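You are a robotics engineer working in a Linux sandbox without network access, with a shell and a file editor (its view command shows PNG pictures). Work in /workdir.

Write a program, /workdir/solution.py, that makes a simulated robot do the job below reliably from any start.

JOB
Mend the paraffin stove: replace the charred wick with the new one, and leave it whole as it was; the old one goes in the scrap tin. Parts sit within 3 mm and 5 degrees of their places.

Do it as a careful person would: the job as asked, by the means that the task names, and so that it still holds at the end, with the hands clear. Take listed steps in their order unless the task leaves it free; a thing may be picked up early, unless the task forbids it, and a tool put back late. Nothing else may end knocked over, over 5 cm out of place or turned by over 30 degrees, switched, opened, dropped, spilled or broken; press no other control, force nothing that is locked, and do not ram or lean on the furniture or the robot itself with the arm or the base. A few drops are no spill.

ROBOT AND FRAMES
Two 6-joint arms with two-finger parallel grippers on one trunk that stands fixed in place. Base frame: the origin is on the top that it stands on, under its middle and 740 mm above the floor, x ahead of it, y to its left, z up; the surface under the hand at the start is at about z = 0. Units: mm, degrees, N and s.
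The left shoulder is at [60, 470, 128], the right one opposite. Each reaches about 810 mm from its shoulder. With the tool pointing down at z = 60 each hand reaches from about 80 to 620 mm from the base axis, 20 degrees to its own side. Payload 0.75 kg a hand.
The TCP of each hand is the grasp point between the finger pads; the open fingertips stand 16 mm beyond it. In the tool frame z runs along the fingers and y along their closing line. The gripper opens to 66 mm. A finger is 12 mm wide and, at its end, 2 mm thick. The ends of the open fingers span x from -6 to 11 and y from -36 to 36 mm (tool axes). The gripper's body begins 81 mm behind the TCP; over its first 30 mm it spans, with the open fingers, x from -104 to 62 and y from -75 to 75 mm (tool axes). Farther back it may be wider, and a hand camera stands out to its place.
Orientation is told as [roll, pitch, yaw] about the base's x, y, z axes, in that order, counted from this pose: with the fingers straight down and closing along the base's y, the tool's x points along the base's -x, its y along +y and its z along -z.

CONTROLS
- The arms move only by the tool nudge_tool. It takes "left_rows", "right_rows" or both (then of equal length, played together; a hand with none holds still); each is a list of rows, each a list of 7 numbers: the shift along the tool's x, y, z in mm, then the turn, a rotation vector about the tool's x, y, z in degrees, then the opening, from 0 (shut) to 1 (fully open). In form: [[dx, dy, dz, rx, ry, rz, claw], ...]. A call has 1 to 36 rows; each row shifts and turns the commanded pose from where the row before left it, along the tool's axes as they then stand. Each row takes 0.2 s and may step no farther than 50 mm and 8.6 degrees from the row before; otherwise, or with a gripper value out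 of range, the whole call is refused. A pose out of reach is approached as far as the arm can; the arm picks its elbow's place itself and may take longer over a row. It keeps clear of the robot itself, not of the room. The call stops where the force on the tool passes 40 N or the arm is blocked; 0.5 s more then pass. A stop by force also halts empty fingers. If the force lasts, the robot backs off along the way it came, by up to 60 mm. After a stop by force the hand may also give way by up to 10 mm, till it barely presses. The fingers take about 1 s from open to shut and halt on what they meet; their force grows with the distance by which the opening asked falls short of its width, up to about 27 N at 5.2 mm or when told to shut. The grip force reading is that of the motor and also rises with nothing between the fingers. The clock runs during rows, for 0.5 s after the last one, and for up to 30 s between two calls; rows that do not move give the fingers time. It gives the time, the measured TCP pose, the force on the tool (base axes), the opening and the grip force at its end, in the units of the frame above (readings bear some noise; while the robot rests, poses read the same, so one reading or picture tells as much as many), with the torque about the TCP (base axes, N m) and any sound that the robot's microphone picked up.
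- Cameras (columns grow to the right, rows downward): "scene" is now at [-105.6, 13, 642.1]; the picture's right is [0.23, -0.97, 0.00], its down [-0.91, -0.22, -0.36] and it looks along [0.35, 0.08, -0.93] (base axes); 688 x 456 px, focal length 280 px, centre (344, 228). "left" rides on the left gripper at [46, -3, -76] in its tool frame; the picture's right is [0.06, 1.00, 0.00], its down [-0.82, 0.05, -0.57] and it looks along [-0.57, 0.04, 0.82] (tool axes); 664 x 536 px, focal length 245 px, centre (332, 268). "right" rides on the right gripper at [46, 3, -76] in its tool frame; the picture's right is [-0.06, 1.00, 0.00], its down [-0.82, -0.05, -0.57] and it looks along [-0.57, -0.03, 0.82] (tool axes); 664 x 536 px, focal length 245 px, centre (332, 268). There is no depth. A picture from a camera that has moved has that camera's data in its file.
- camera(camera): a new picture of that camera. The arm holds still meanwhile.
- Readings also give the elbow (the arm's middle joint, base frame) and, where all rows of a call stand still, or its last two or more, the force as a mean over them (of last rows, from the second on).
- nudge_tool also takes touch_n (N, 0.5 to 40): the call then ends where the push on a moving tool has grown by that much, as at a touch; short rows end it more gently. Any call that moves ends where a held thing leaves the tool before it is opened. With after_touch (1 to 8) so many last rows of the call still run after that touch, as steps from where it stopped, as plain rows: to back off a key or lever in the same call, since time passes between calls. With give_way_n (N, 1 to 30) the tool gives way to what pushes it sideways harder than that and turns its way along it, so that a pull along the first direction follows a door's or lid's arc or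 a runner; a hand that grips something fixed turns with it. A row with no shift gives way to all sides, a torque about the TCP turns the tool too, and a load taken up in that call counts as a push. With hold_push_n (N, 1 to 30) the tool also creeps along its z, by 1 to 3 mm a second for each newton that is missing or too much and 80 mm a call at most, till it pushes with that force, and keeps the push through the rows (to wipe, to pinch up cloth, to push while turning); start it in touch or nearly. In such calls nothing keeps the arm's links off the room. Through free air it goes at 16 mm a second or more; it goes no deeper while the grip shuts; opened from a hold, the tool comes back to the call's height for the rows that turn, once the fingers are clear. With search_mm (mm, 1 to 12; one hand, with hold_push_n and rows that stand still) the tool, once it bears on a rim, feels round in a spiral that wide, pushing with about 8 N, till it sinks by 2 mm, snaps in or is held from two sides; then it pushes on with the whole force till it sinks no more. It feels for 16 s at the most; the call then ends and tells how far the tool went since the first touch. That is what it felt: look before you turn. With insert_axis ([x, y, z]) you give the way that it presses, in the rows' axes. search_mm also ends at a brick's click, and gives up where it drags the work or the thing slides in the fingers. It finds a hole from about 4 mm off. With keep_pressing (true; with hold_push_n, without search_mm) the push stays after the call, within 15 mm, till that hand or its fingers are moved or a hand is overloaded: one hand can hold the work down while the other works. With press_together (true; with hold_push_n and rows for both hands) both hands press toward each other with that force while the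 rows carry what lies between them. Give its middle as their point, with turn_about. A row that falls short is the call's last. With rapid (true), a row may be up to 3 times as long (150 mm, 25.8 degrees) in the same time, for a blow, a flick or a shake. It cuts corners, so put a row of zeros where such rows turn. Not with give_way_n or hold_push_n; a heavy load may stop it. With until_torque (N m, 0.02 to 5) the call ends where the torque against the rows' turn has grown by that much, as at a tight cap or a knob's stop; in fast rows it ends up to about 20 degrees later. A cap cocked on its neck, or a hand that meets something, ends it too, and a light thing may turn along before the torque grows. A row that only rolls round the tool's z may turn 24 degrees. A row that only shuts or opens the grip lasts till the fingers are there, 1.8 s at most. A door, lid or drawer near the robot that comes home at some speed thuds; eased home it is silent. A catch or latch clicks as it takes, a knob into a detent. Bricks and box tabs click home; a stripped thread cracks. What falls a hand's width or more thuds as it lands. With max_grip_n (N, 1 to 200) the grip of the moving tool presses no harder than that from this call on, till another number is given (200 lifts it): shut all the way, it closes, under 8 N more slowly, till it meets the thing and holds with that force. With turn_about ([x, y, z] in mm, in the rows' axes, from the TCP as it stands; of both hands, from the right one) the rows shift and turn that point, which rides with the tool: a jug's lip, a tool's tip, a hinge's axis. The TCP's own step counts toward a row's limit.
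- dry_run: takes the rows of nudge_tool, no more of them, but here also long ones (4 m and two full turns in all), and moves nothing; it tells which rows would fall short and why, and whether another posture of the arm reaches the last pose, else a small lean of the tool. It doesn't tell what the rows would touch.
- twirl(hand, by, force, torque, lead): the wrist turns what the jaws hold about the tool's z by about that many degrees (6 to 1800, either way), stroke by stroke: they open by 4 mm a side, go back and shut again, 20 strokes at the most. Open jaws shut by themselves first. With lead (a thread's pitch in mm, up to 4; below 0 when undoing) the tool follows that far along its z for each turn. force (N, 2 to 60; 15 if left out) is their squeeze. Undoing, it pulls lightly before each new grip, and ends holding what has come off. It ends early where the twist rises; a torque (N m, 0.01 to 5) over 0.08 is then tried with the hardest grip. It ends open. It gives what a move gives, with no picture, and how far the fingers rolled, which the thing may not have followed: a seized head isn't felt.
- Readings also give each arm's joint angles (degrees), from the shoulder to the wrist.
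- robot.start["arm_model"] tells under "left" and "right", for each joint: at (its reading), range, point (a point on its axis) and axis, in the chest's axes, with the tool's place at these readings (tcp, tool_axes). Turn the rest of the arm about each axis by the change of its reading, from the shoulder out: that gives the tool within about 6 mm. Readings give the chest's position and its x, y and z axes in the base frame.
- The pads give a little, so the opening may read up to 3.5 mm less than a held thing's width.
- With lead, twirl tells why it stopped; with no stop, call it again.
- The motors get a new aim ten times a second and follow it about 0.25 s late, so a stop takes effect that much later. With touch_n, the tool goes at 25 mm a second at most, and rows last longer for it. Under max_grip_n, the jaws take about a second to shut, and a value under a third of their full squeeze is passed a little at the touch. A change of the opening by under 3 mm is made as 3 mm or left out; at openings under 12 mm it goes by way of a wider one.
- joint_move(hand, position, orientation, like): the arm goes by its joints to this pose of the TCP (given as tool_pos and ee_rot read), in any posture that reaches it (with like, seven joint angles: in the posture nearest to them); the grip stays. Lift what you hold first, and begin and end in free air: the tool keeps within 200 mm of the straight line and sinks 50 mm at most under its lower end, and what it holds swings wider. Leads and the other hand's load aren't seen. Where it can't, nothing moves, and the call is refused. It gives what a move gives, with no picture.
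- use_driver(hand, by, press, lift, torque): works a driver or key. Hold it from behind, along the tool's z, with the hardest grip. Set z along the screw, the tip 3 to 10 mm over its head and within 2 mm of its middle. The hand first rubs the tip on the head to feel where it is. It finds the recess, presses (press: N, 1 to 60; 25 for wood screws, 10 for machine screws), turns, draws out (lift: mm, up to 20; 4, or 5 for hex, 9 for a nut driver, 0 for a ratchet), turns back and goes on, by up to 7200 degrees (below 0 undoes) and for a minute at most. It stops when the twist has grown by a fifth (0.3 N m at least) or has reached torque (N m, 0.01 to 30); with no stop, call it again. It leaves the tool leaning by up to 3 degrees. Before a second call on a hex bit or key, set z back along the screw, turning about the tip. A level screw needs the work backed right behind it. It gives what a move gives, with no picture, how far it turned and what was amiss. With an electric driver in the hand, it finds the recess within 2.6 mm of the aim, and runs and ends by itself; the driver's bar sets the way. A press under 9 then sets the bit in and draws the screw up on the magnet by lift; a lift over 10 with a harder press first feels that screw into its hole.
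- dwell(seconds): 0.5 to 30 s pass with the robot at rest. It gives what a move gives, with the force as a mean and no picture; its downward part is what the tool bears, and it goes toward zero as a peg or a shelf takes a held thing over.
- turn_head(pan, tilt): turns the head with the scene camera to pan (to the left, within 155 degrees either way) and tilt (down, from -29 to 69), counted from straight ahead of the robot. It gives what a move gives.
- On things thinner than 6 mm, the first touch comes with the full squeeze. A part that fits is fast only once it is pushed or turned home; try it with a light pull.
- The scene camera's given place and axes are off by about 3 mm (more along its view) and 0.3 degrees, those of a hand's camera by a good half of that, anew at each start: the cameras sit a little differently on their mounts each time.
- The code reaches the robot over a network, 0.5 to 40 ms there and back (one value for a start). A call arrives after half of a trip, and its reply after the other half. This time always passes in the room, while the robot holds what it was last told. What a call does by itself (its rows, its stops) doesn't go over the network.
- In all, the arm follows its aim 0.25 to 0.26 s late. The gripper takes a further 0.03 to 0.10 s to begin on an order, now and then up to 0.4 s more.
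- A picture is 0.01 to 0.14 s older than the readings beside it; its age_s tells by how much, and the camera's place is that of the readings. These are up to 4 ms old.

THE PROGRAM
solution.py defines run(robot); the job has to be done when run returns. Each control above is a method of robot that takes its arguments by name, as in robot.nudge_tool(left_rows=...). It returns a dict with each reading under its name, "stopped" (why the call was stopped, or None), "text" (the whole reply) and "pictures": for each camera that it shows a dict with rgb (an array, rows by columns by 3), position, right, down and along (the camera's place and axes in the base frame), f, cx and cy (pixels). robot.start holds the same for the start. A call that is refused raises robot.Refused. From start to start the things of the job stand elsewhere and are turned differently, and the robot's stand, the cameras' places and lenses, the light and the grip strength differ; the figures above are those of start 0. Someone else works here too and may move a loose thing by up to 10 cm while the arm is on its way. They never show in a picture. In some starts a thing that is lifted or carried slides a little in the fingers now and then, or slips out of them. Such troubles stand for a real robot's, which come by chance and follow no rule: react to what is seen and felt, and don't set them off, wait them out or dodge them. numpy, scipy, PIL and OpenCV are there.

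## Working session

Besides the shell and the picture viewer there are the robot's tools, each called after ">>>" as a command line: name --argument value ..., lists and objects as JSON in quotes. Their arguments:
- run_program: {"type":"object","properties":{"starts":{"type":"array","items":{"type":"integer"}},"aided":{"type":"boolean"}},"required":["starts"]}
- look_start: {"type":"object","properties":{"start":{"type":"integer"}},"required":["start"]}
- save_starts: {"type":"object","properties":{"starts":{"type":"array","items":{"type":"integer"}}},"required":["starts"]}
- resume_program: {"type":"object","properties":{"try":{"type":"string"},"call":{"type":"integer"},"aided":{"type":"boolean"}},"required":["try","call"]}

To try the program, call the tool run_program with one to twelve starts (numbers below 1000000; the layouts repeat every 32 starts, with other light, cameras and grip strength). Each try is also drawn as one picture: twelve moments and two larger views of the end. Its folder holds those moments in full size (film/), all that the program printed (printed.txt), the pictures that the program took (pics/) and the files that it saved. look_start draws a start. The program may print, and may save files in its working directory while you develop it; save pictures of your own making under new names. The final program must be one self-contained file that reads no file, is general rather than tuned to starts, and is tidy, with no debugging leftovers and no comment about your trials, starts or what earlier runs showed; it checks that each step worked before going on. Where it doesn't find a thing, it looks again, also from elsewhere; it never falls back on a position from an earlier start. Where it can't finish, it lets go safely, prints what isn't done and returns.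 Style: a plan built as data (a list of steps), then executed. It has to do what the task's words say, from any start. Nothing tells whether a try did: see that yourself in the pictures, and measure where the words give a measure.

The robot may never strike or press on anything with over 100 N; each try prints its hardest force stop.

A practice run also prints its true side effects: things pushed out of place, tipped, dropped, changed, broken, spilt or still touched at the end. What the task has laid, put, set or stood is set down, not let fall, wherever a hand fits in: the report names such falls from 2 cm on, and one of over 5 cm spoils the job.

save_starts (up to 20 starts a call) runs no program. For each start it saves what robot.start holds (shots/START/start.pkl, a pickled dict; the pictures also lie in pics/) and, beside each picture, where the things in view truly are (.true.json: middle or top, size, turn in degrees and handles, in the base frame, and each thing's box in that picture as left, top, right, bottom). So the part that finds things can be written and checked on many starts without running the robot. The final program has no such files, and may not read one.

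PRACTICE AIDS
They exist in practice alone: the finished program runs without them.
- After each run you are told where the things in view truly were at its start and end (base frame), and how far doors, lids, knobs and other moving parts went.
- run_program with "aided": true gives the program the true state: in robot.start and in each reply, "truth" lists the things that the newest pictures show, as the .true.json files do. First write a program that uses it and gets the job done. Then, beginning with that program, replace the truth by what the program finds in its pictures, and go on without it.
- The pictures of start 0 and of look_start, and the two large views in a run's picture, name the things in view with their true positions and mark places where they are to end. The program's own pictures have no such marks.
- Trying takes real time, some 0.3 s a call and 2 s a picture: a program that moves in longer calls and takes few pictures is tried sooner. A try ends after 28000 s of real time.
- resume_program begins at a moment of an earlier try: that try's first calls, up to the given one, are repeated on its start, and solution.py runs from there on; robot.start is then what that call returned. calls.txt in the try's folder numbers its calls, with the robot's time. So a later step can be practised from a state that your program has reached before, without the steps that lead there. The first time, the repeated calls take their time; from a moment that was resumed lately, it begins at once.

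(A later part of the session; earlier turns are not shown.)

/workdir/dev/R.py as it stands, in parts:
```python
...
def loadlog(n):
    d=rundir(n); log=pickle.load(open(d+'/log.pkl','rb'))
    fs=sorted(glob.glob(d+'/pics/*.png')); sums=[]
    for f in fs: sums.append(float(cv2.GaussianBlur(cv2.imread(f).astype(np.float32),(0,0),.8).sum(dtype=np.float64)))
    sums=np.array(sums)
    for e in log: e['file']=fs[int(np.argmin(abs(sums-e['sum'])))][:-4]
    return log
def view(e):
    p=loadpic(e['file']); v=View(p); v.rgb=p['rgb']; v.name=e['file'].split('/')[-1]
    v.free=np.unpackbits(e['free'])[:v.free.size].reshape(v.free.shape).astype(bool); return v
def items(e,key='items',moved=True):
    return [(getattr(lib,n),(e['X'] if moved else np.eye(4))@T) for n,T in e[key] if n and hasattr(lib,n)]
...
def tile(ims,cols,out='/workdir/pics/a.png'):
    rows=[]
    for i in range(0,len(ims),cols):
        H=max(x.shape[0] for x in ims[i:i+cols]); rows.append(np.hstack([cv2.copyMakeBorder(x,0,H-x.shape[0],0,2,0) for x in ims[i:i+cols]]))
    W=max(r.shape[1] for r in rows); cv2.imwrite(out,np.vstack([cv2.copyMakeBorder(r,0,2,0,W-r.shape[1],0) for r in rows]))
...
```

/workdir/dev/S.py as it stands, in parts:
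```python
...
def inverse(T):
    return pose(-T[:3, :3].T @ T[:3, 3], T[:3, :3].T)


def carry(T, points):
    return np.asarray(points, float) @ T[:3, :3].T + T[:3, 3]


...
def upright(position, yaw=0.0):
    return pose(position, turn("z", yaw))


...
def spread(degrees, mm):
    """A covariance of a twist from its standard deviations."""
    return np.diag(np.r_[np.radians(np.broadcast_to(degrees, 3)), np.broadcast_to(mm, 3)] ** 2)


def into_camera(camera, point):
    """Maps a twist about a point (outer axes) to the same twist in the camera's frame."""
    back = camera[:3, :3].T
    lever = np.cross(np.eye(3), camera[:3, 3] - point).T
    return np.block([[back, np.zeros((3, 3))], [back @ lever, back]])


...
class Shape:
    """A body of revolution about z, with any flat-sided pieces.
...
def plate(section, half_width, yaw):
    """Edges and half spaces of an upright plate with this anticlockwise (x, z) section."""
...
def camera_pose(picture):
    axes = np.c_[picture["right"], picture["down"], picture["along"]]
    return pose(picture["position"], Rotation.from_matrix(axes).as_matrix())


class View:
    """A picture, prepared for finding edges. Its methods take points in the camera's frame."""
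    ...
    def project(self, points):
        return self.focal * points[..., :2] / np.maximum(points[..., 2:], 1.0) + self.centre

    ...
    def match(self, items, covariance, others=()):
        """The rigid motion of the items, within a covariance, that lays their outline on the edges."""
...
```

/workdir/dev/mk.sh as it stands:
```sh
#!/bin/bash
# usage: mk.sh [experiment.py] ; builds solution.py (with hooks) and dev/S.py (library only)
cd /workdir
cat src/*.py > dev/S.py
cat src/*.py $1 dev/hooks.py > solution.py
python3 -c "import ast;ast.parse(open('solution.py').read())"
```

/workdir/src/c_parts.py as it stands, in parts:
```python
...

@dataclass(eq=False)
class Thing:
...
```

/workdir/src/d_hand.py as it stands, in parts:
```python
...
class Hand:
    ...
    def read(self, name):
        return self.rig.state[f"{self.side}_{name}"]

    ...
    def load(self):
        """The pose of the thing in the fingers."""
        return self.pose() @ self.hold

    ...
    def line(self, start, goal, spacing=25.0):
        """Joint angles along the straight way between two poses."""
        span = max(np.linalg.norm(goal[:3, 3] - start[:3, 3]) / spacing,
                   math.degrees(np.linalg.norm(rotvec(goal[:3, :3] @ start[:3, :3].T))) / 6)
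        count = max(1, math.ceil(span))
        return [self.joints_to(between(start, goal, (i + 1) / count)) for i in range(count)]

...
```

View /workdir/pics/a.png

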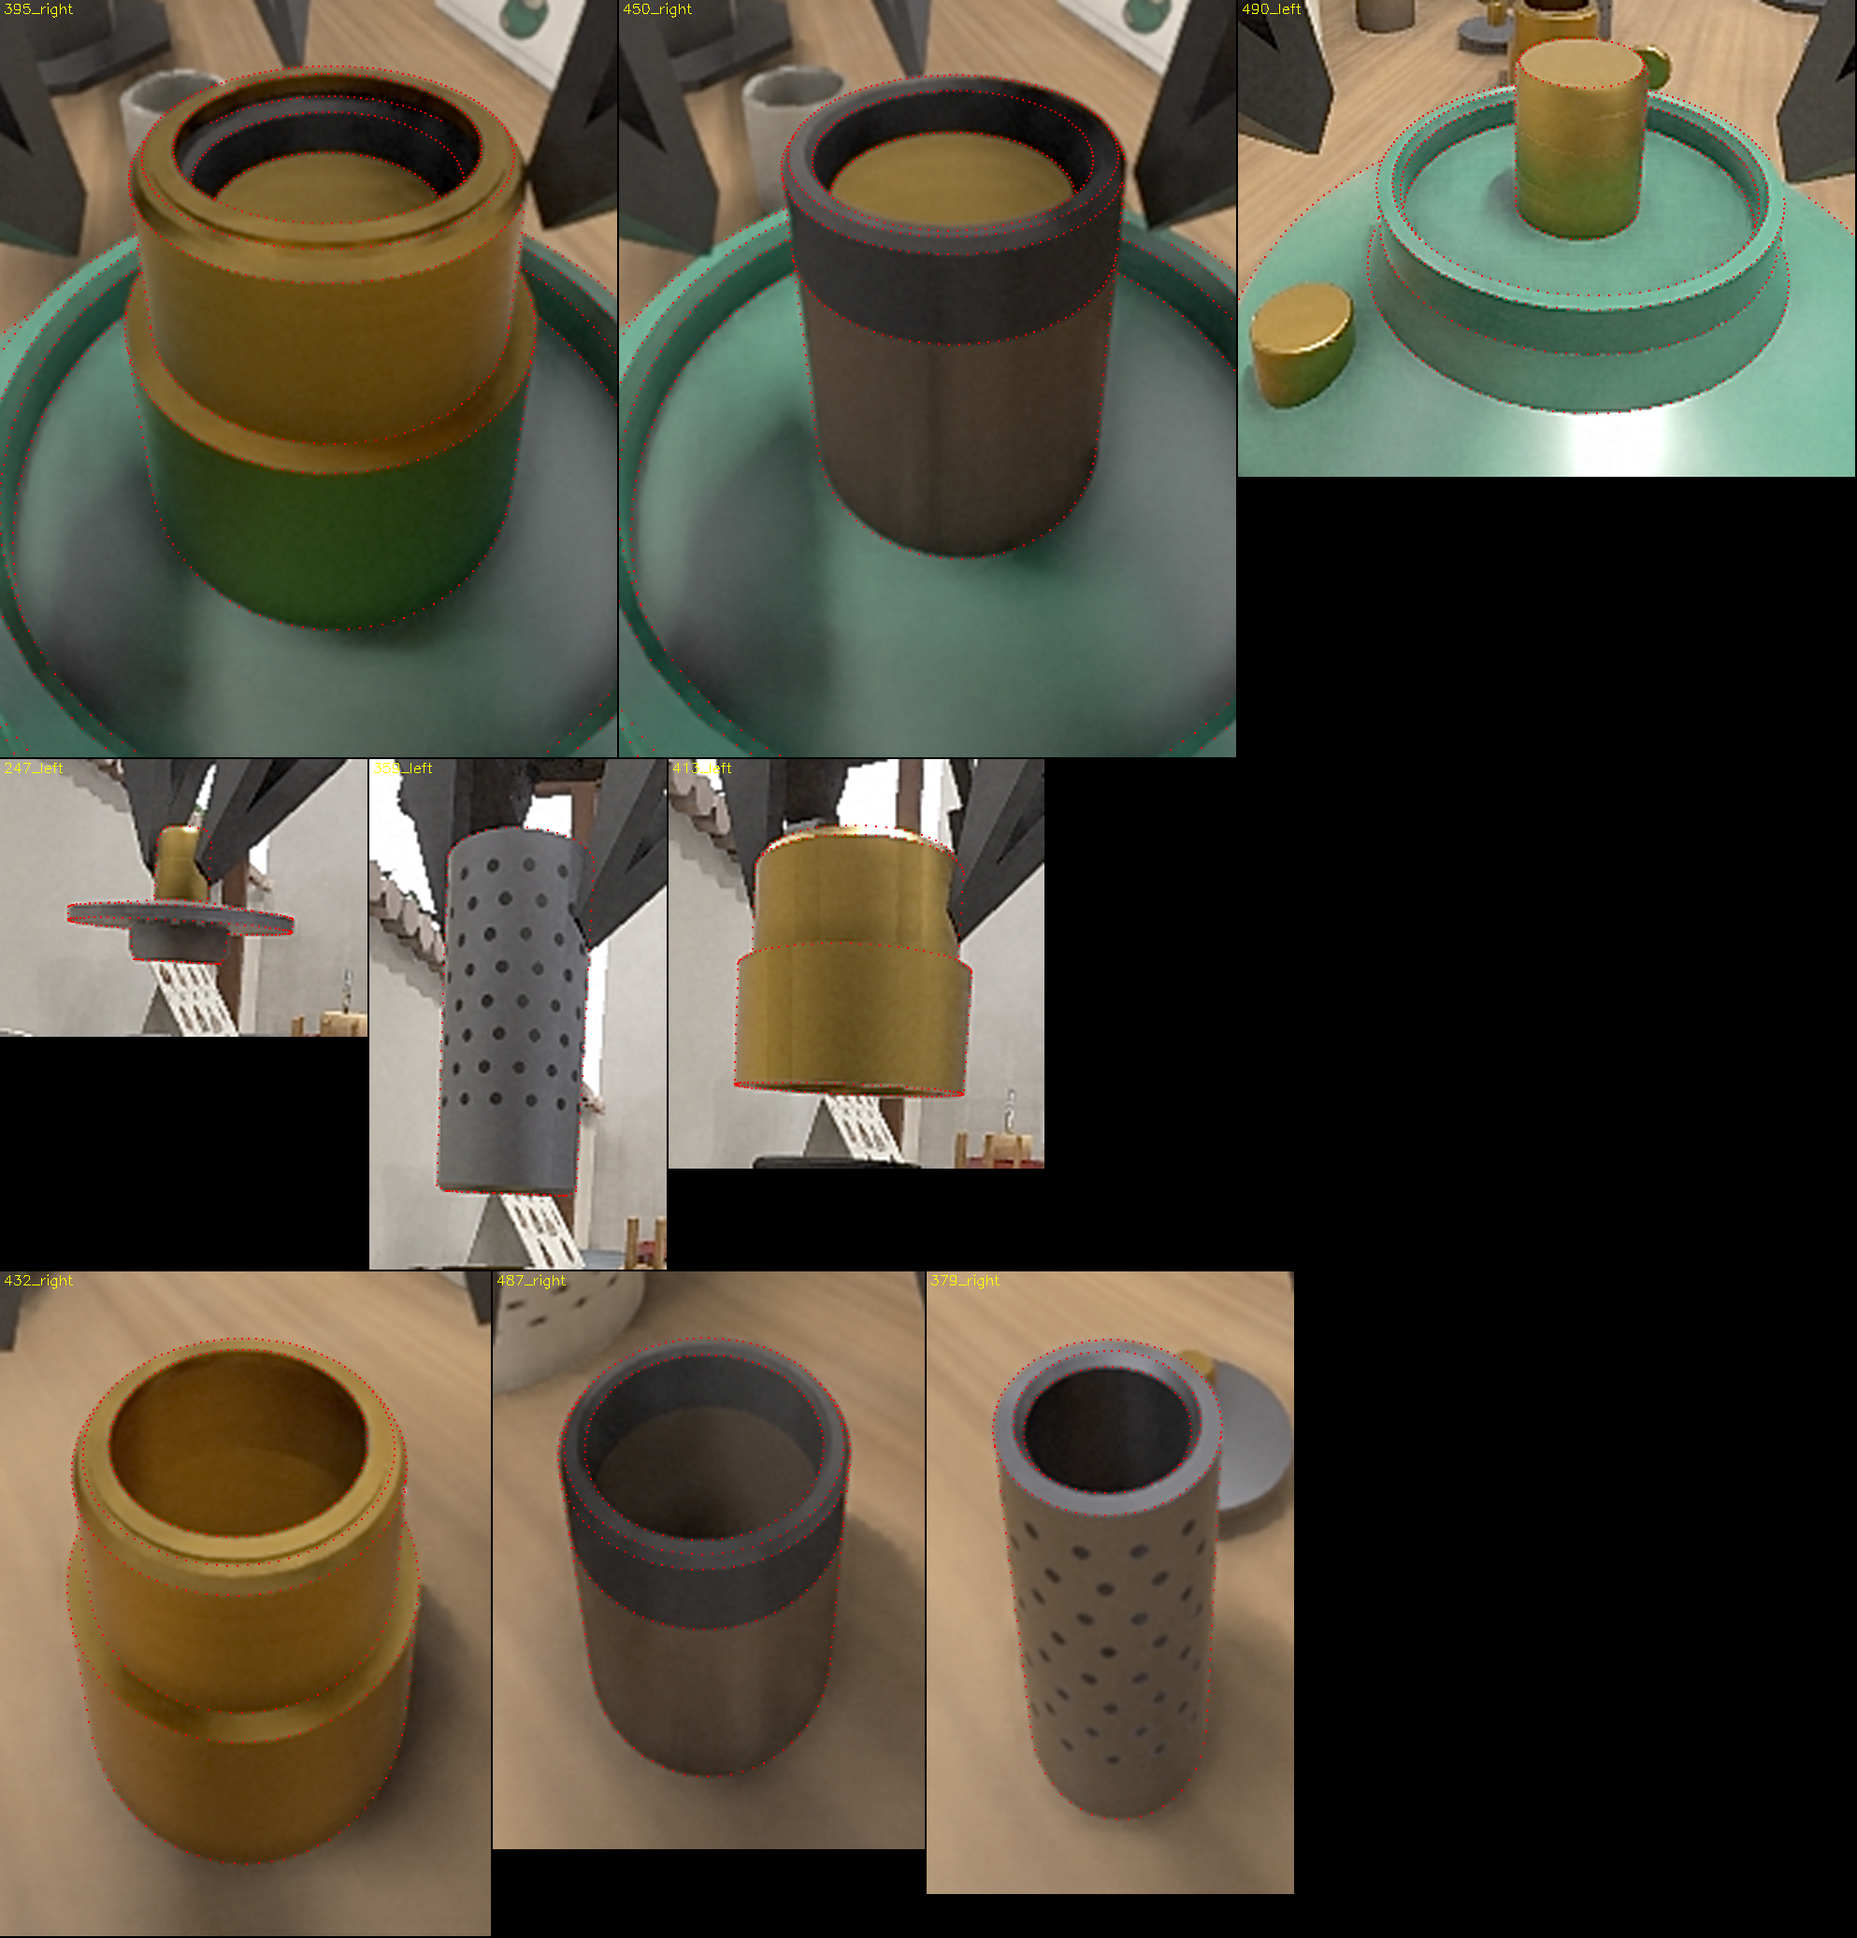

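```bash
cd /workdir && python3 - <<'E'
s=open('src/c_parts.py').read()
a=s.index('TANK ='); b=s.index('@dataclass')
s=s[:a]+'''
TANK = Shape([(0, 0, -1), (98, 0, -1), (100, 3, -1), (100, 38.4, 0), (99.1, 41.7, 0), (96.6, 45, 0), (59.9, 60, 1),
              (55.9, 72, 1), (55.9, 84, 1), (51.7, 84, 1), (49.85, 80.9, 1), (49.85, 72, 1), (17.9, 72, 1),
              (17.9, 113.5, 0), (16.7, 116, 1), (0, 116, -1)])
WICK = Shape([(18.5, 0, -1), (22.45, 0, 1), (22.45, 50.4, 0), (21.4, 52, 1), (19.6, 52, 0), (18.5, 50.5, 1),
              (18.5, 0, -1)])
CHARRED = Shape(np.insert(np.c_[WICK.corners, WICK.kinds], 2, (22.45, 38, 1), axis=0))
COLLAR = Shape([(23, 0, -1), (29.6, 0, 1), (29.6, 29.9, 1), (26.1, 30, 1), (26.1, 53.4, 1), (24.15, 56.2, 0),
                (20.2, 56.5, 1), (20.2, 53, -1), (23, 53, -1), (23, 0, -1)])
INNER = Shape([(13.3, 0, -1), (16.4, 0, 0), (17.9, 1.5, 0), (17.9, 80, 1), (14.7, 80.1, 1), (13.3, 77.8, 1),
               (13.3, 0, -1)])
OUTER = Shape([(26.4, 0, -1), (29.7, 0, 1), (29.7, 86, 1), (26.4, 86, 1), (26.4, 0, -1)])
SPREADER = Shape([(0, 0, -1), (11.3, 0, 1), (12.7, 2.5, 0), (12.7, 8.9, -1), (28.3, 8.9, 1), (28.3, 12, 1),
                  (6.8, 15.2, 1), (6.8, 30.4, 0), (5.5, 33, 1), (0, 33, -1)])
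DRUM = Shape([(45, 0, -1), (49.2, 0, 1), (49.2, 172, 1), (45.8, 172, 1), (25.85, 172, 1), (25.85, 170, -1),
              (45, 170, -1), (45, 0, -1)])
FINS = [plate([(30, 12), (62, 12), (85, 26), (85, 34), (30, 34)], 4, yaw) for yaw in (45, 135, 225, 315)]
SUPPORT = Shape([(50.2, 0, -1), (54.9, 0, 1), (54.9, 12, 1), (50.2, 12, -1), (50.2, 0, -1)],
                [line for lines, _ in FINS for line in lines], [block for _, block in FINS])


'''+s[b:]
open('src/c_parts.py','w').write(s)
E
dev/mk.sh dev/x2.py; cd dev; cat > t11.py <<'E'
from R import *
log=loadlog(10); lib.WICK=CHARRED
for n,z,(a,b),obsv in (('SPREADER',217,(7,8),(9,10)),('OUTER',214,(18,19),(20,21)),('INNER',149,(29,30),(31,32)),('COLLAR',142,(40,41),(42,43)),('WICK',129,(51,52),(53,54))):
    v=view(log[a]); ld=items(log[a]); stck=items(log[b]); f=v.match(ld,log[a]['cov'],stck); ld=[(ld[0][0],f.motion@ld[0][1])]
    g=v.match(stck,log[b]['cov'],ld); D=inverse(g.motion@stck[0][1])@ld[0][1]
    print(n,'holder  ',round(f.score,2),round(g.score,2),D[:3,3],D[:2,2]*57.3)
    for i in obsv:
        v=view(log[i]); its=items(log[i]); T=its[0][1]@D; f=v.match(its,spread(.7,2),[(getattr(lib,n),T)]); T=f.motion@T
        B=into_camera(np.eye(4),T[:3,3]); g=v.match([(getattr(lib,n),T)],B@spread(2,2.)@B.T); E=inverse(f.motion@its[0][1])@g.motion@T
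        print(n,'observer',round(g.score,2),round(f.score,2),E[:3,3],E[:2,2]*57.3)
E
python3 t11.py; python3 - <<'E'
import cv2,numpy as np,glob
fs=[glob.glob(f'/workdir/shots/{i}/pics/*scene.png')[0] for i in range(0,32,2)]
ims=[cv2.resize(cv2.imread(f),(480,318),interpolation=cv2.INTER_AREA) for f in fs]
cv2.imwrite('/workdir/pics/a.png',np.vstack([np.hstack(ims[i:i+4]) for i in range(0,16,4)]))
E
```

```text
SPREADER holder   0.87 0.82 [  0.26   0.93 216.03] [-0.29 -0.6 ]
SPREADER observer 0.83 0.81 [  0.37   0.36 216.76] [-0.11 -0.1 ]
SPREADER observer 0.77 0.79 [  0.13   0.45 216.92] [-0.26  0.03]
OUTER holder   0.73 0.81 [  1.38   1.   214.57] [-0.03 -0.17]
OUTER observer 0.79 0.85 [  1.82   0.98 214.7 ] [-0.32 -0.3 ]
OUTER observer 0.81 0.83 [  1.42   0.98 214.34] [-0.37  1.13]
INNER holder   0.88 0.78 [  2.     0.62 148.99] [-0.18  0.13]
INNER observer 0.81 0.82 [  2.21  -0.1  149.28] [-0.41  0.47]
INNER observer 0.82 0.82 [  1.66  -0.35 149.58] [ 0.29 -0.12]
COLLAR holder   0.83 0.78 [ -1.76   0.78 141.6 ] [-0.04 -0.09]
COLLAR observer 0.73 0.78 [ -1.55   0.98 142.81] [-0.02 -0.55]
COLLAR observer 0.72 0.77 [ -1.6    0.49 142.74] [0.09 0.26]
WICK holder   0.78 0.81 [  2.37  -0.61 128.98] [-0.01 -0.7 ]
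WICK observer 0.65 0.8 [  2.18  -0.16 129.47] [ 0.33 -1.29]
WICK observer 0.82 0.81 [  2.42  -0.49 129.4 ] [-0.05 -0.43]
```

View /workdir/pics/a.png

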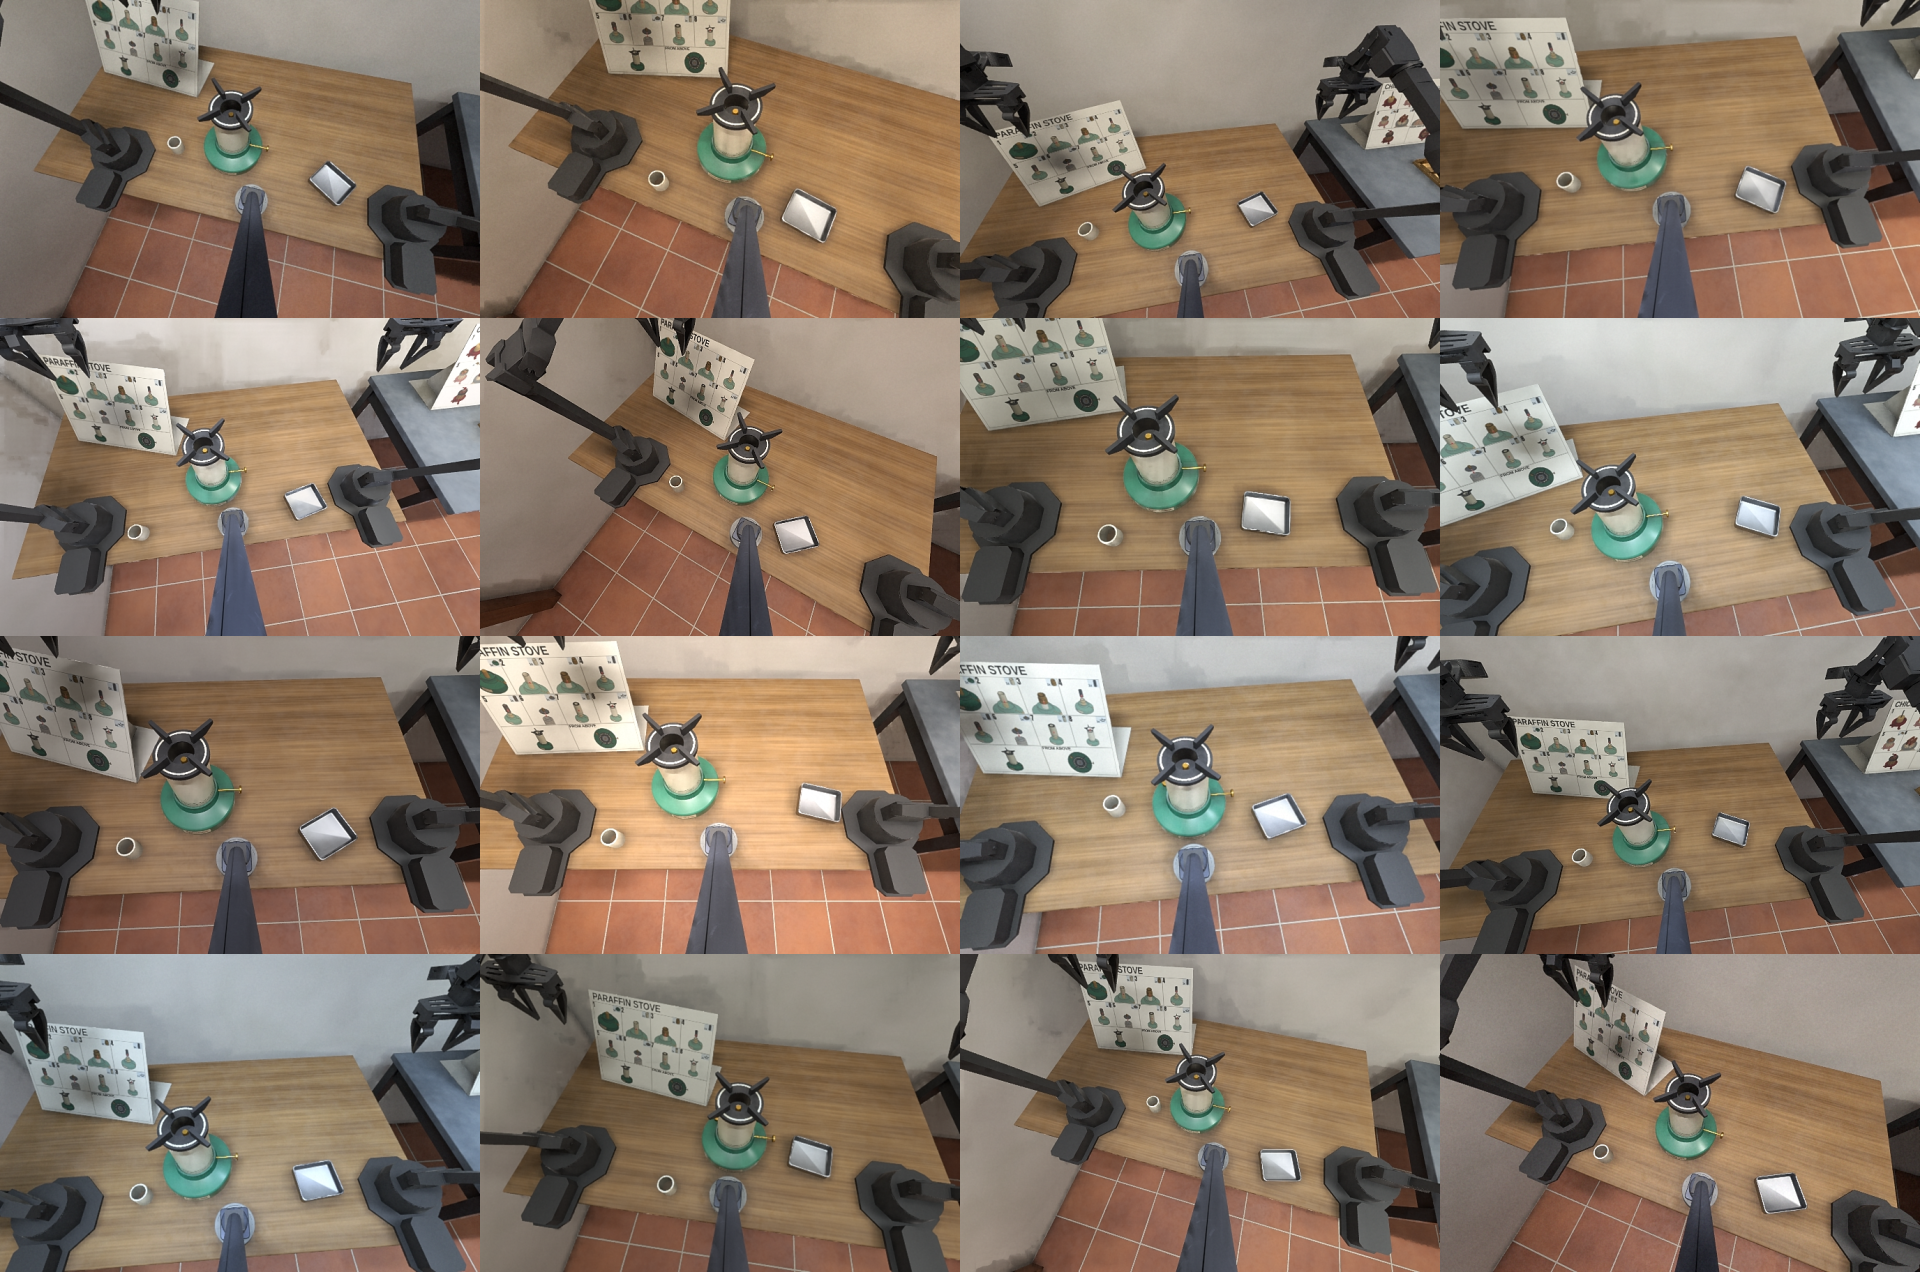

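```bash
cd /workdir/dev && cat > t12.py <<'E'
from R import *
def scene(i):
    st=pickle.load(open(f'/workdir/shots/{i}/start.pkl','rb')); p=st['pictures']['scene']; v=View(p); v.rgb=p['rgb']; v.name='scene%d'%i; v.T=camera_pose(p)
    t=json.load(open(glob.glob(f'/workdir/shots/{i}/**/*scene*.true.json',recursive=True)[0])); t=t if isinstance(t,list) else t.get('things',t)
    return v,{x['name']:x for x in t},st
if __name__=='__main__':
    v,t,st=scene(1); print(st.keys()); print(t['leaflet']); ims=[]
    for i in (1,4,8,22,12,27):
        v,t,st=scene(i); im=v.rgb[:,:,::-1].copy(); im=cv2.resize(im,None,fx=1.4,fy=1.4)
        def P(p): return tuple((v.project(carry(inverse(v.T),np.array(p,float)))*1.4).round().astype(int).tolist())
        for x in range(-100,701,100): cv2.line(im,P([x,-700,0]),P([x,800,0]),(255,0,0),1)
        for y in range(-700,801,100): cv2.line(im,P([-100,y,0]),P([700,y,0]),(255,0,0) if y else (0,0,255),1)
        L=upright([*t['leaflet']['centre'][:2],0],t['leaflet']['yaw'])
        c=[carry(L,p) for p in ([-210,-96,0],[210,-96,0],[210,15,265],[-210,15,265],[-210,-96,0],[-210,96,0],[210,96,0],[210,-96,0])]
        for a,b in zip(c,c[1:]): cv2.line(im,P(a),P(b),(0,255,255),1)
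        ims.append(im)
    tile(ims,2)
E
python3 t12.py
```

```text
dict_keys(['stopped', 'text', 'time', 'left_tool_pos', 'left_ee_rot', 'left_contact_force', 'left_torque', 'left_finger_gap', 'left_gripper_force', 'left_joint angles', 'left_elbow', 'right_tool_pos', 'right_ee_rot', 'right_contact_force', 'right_torque', 'right_finger_gap', 'right_gripper_force', 'right_joint angles', 'right_elbow', 'chest position', 'chest axes', 'head pan, tilt', 'pictures', 'arm_model'])
{'name': 'leaflet', 'centre': [463.0, 246.0, 133.0], 'size': [420.0, 193.0, 265.0], 'yaw': -91.0, 'tilt': 0, 'foot_top_z': [0.0, 265.0], 'box': [92, 0, 328, 146]}
```

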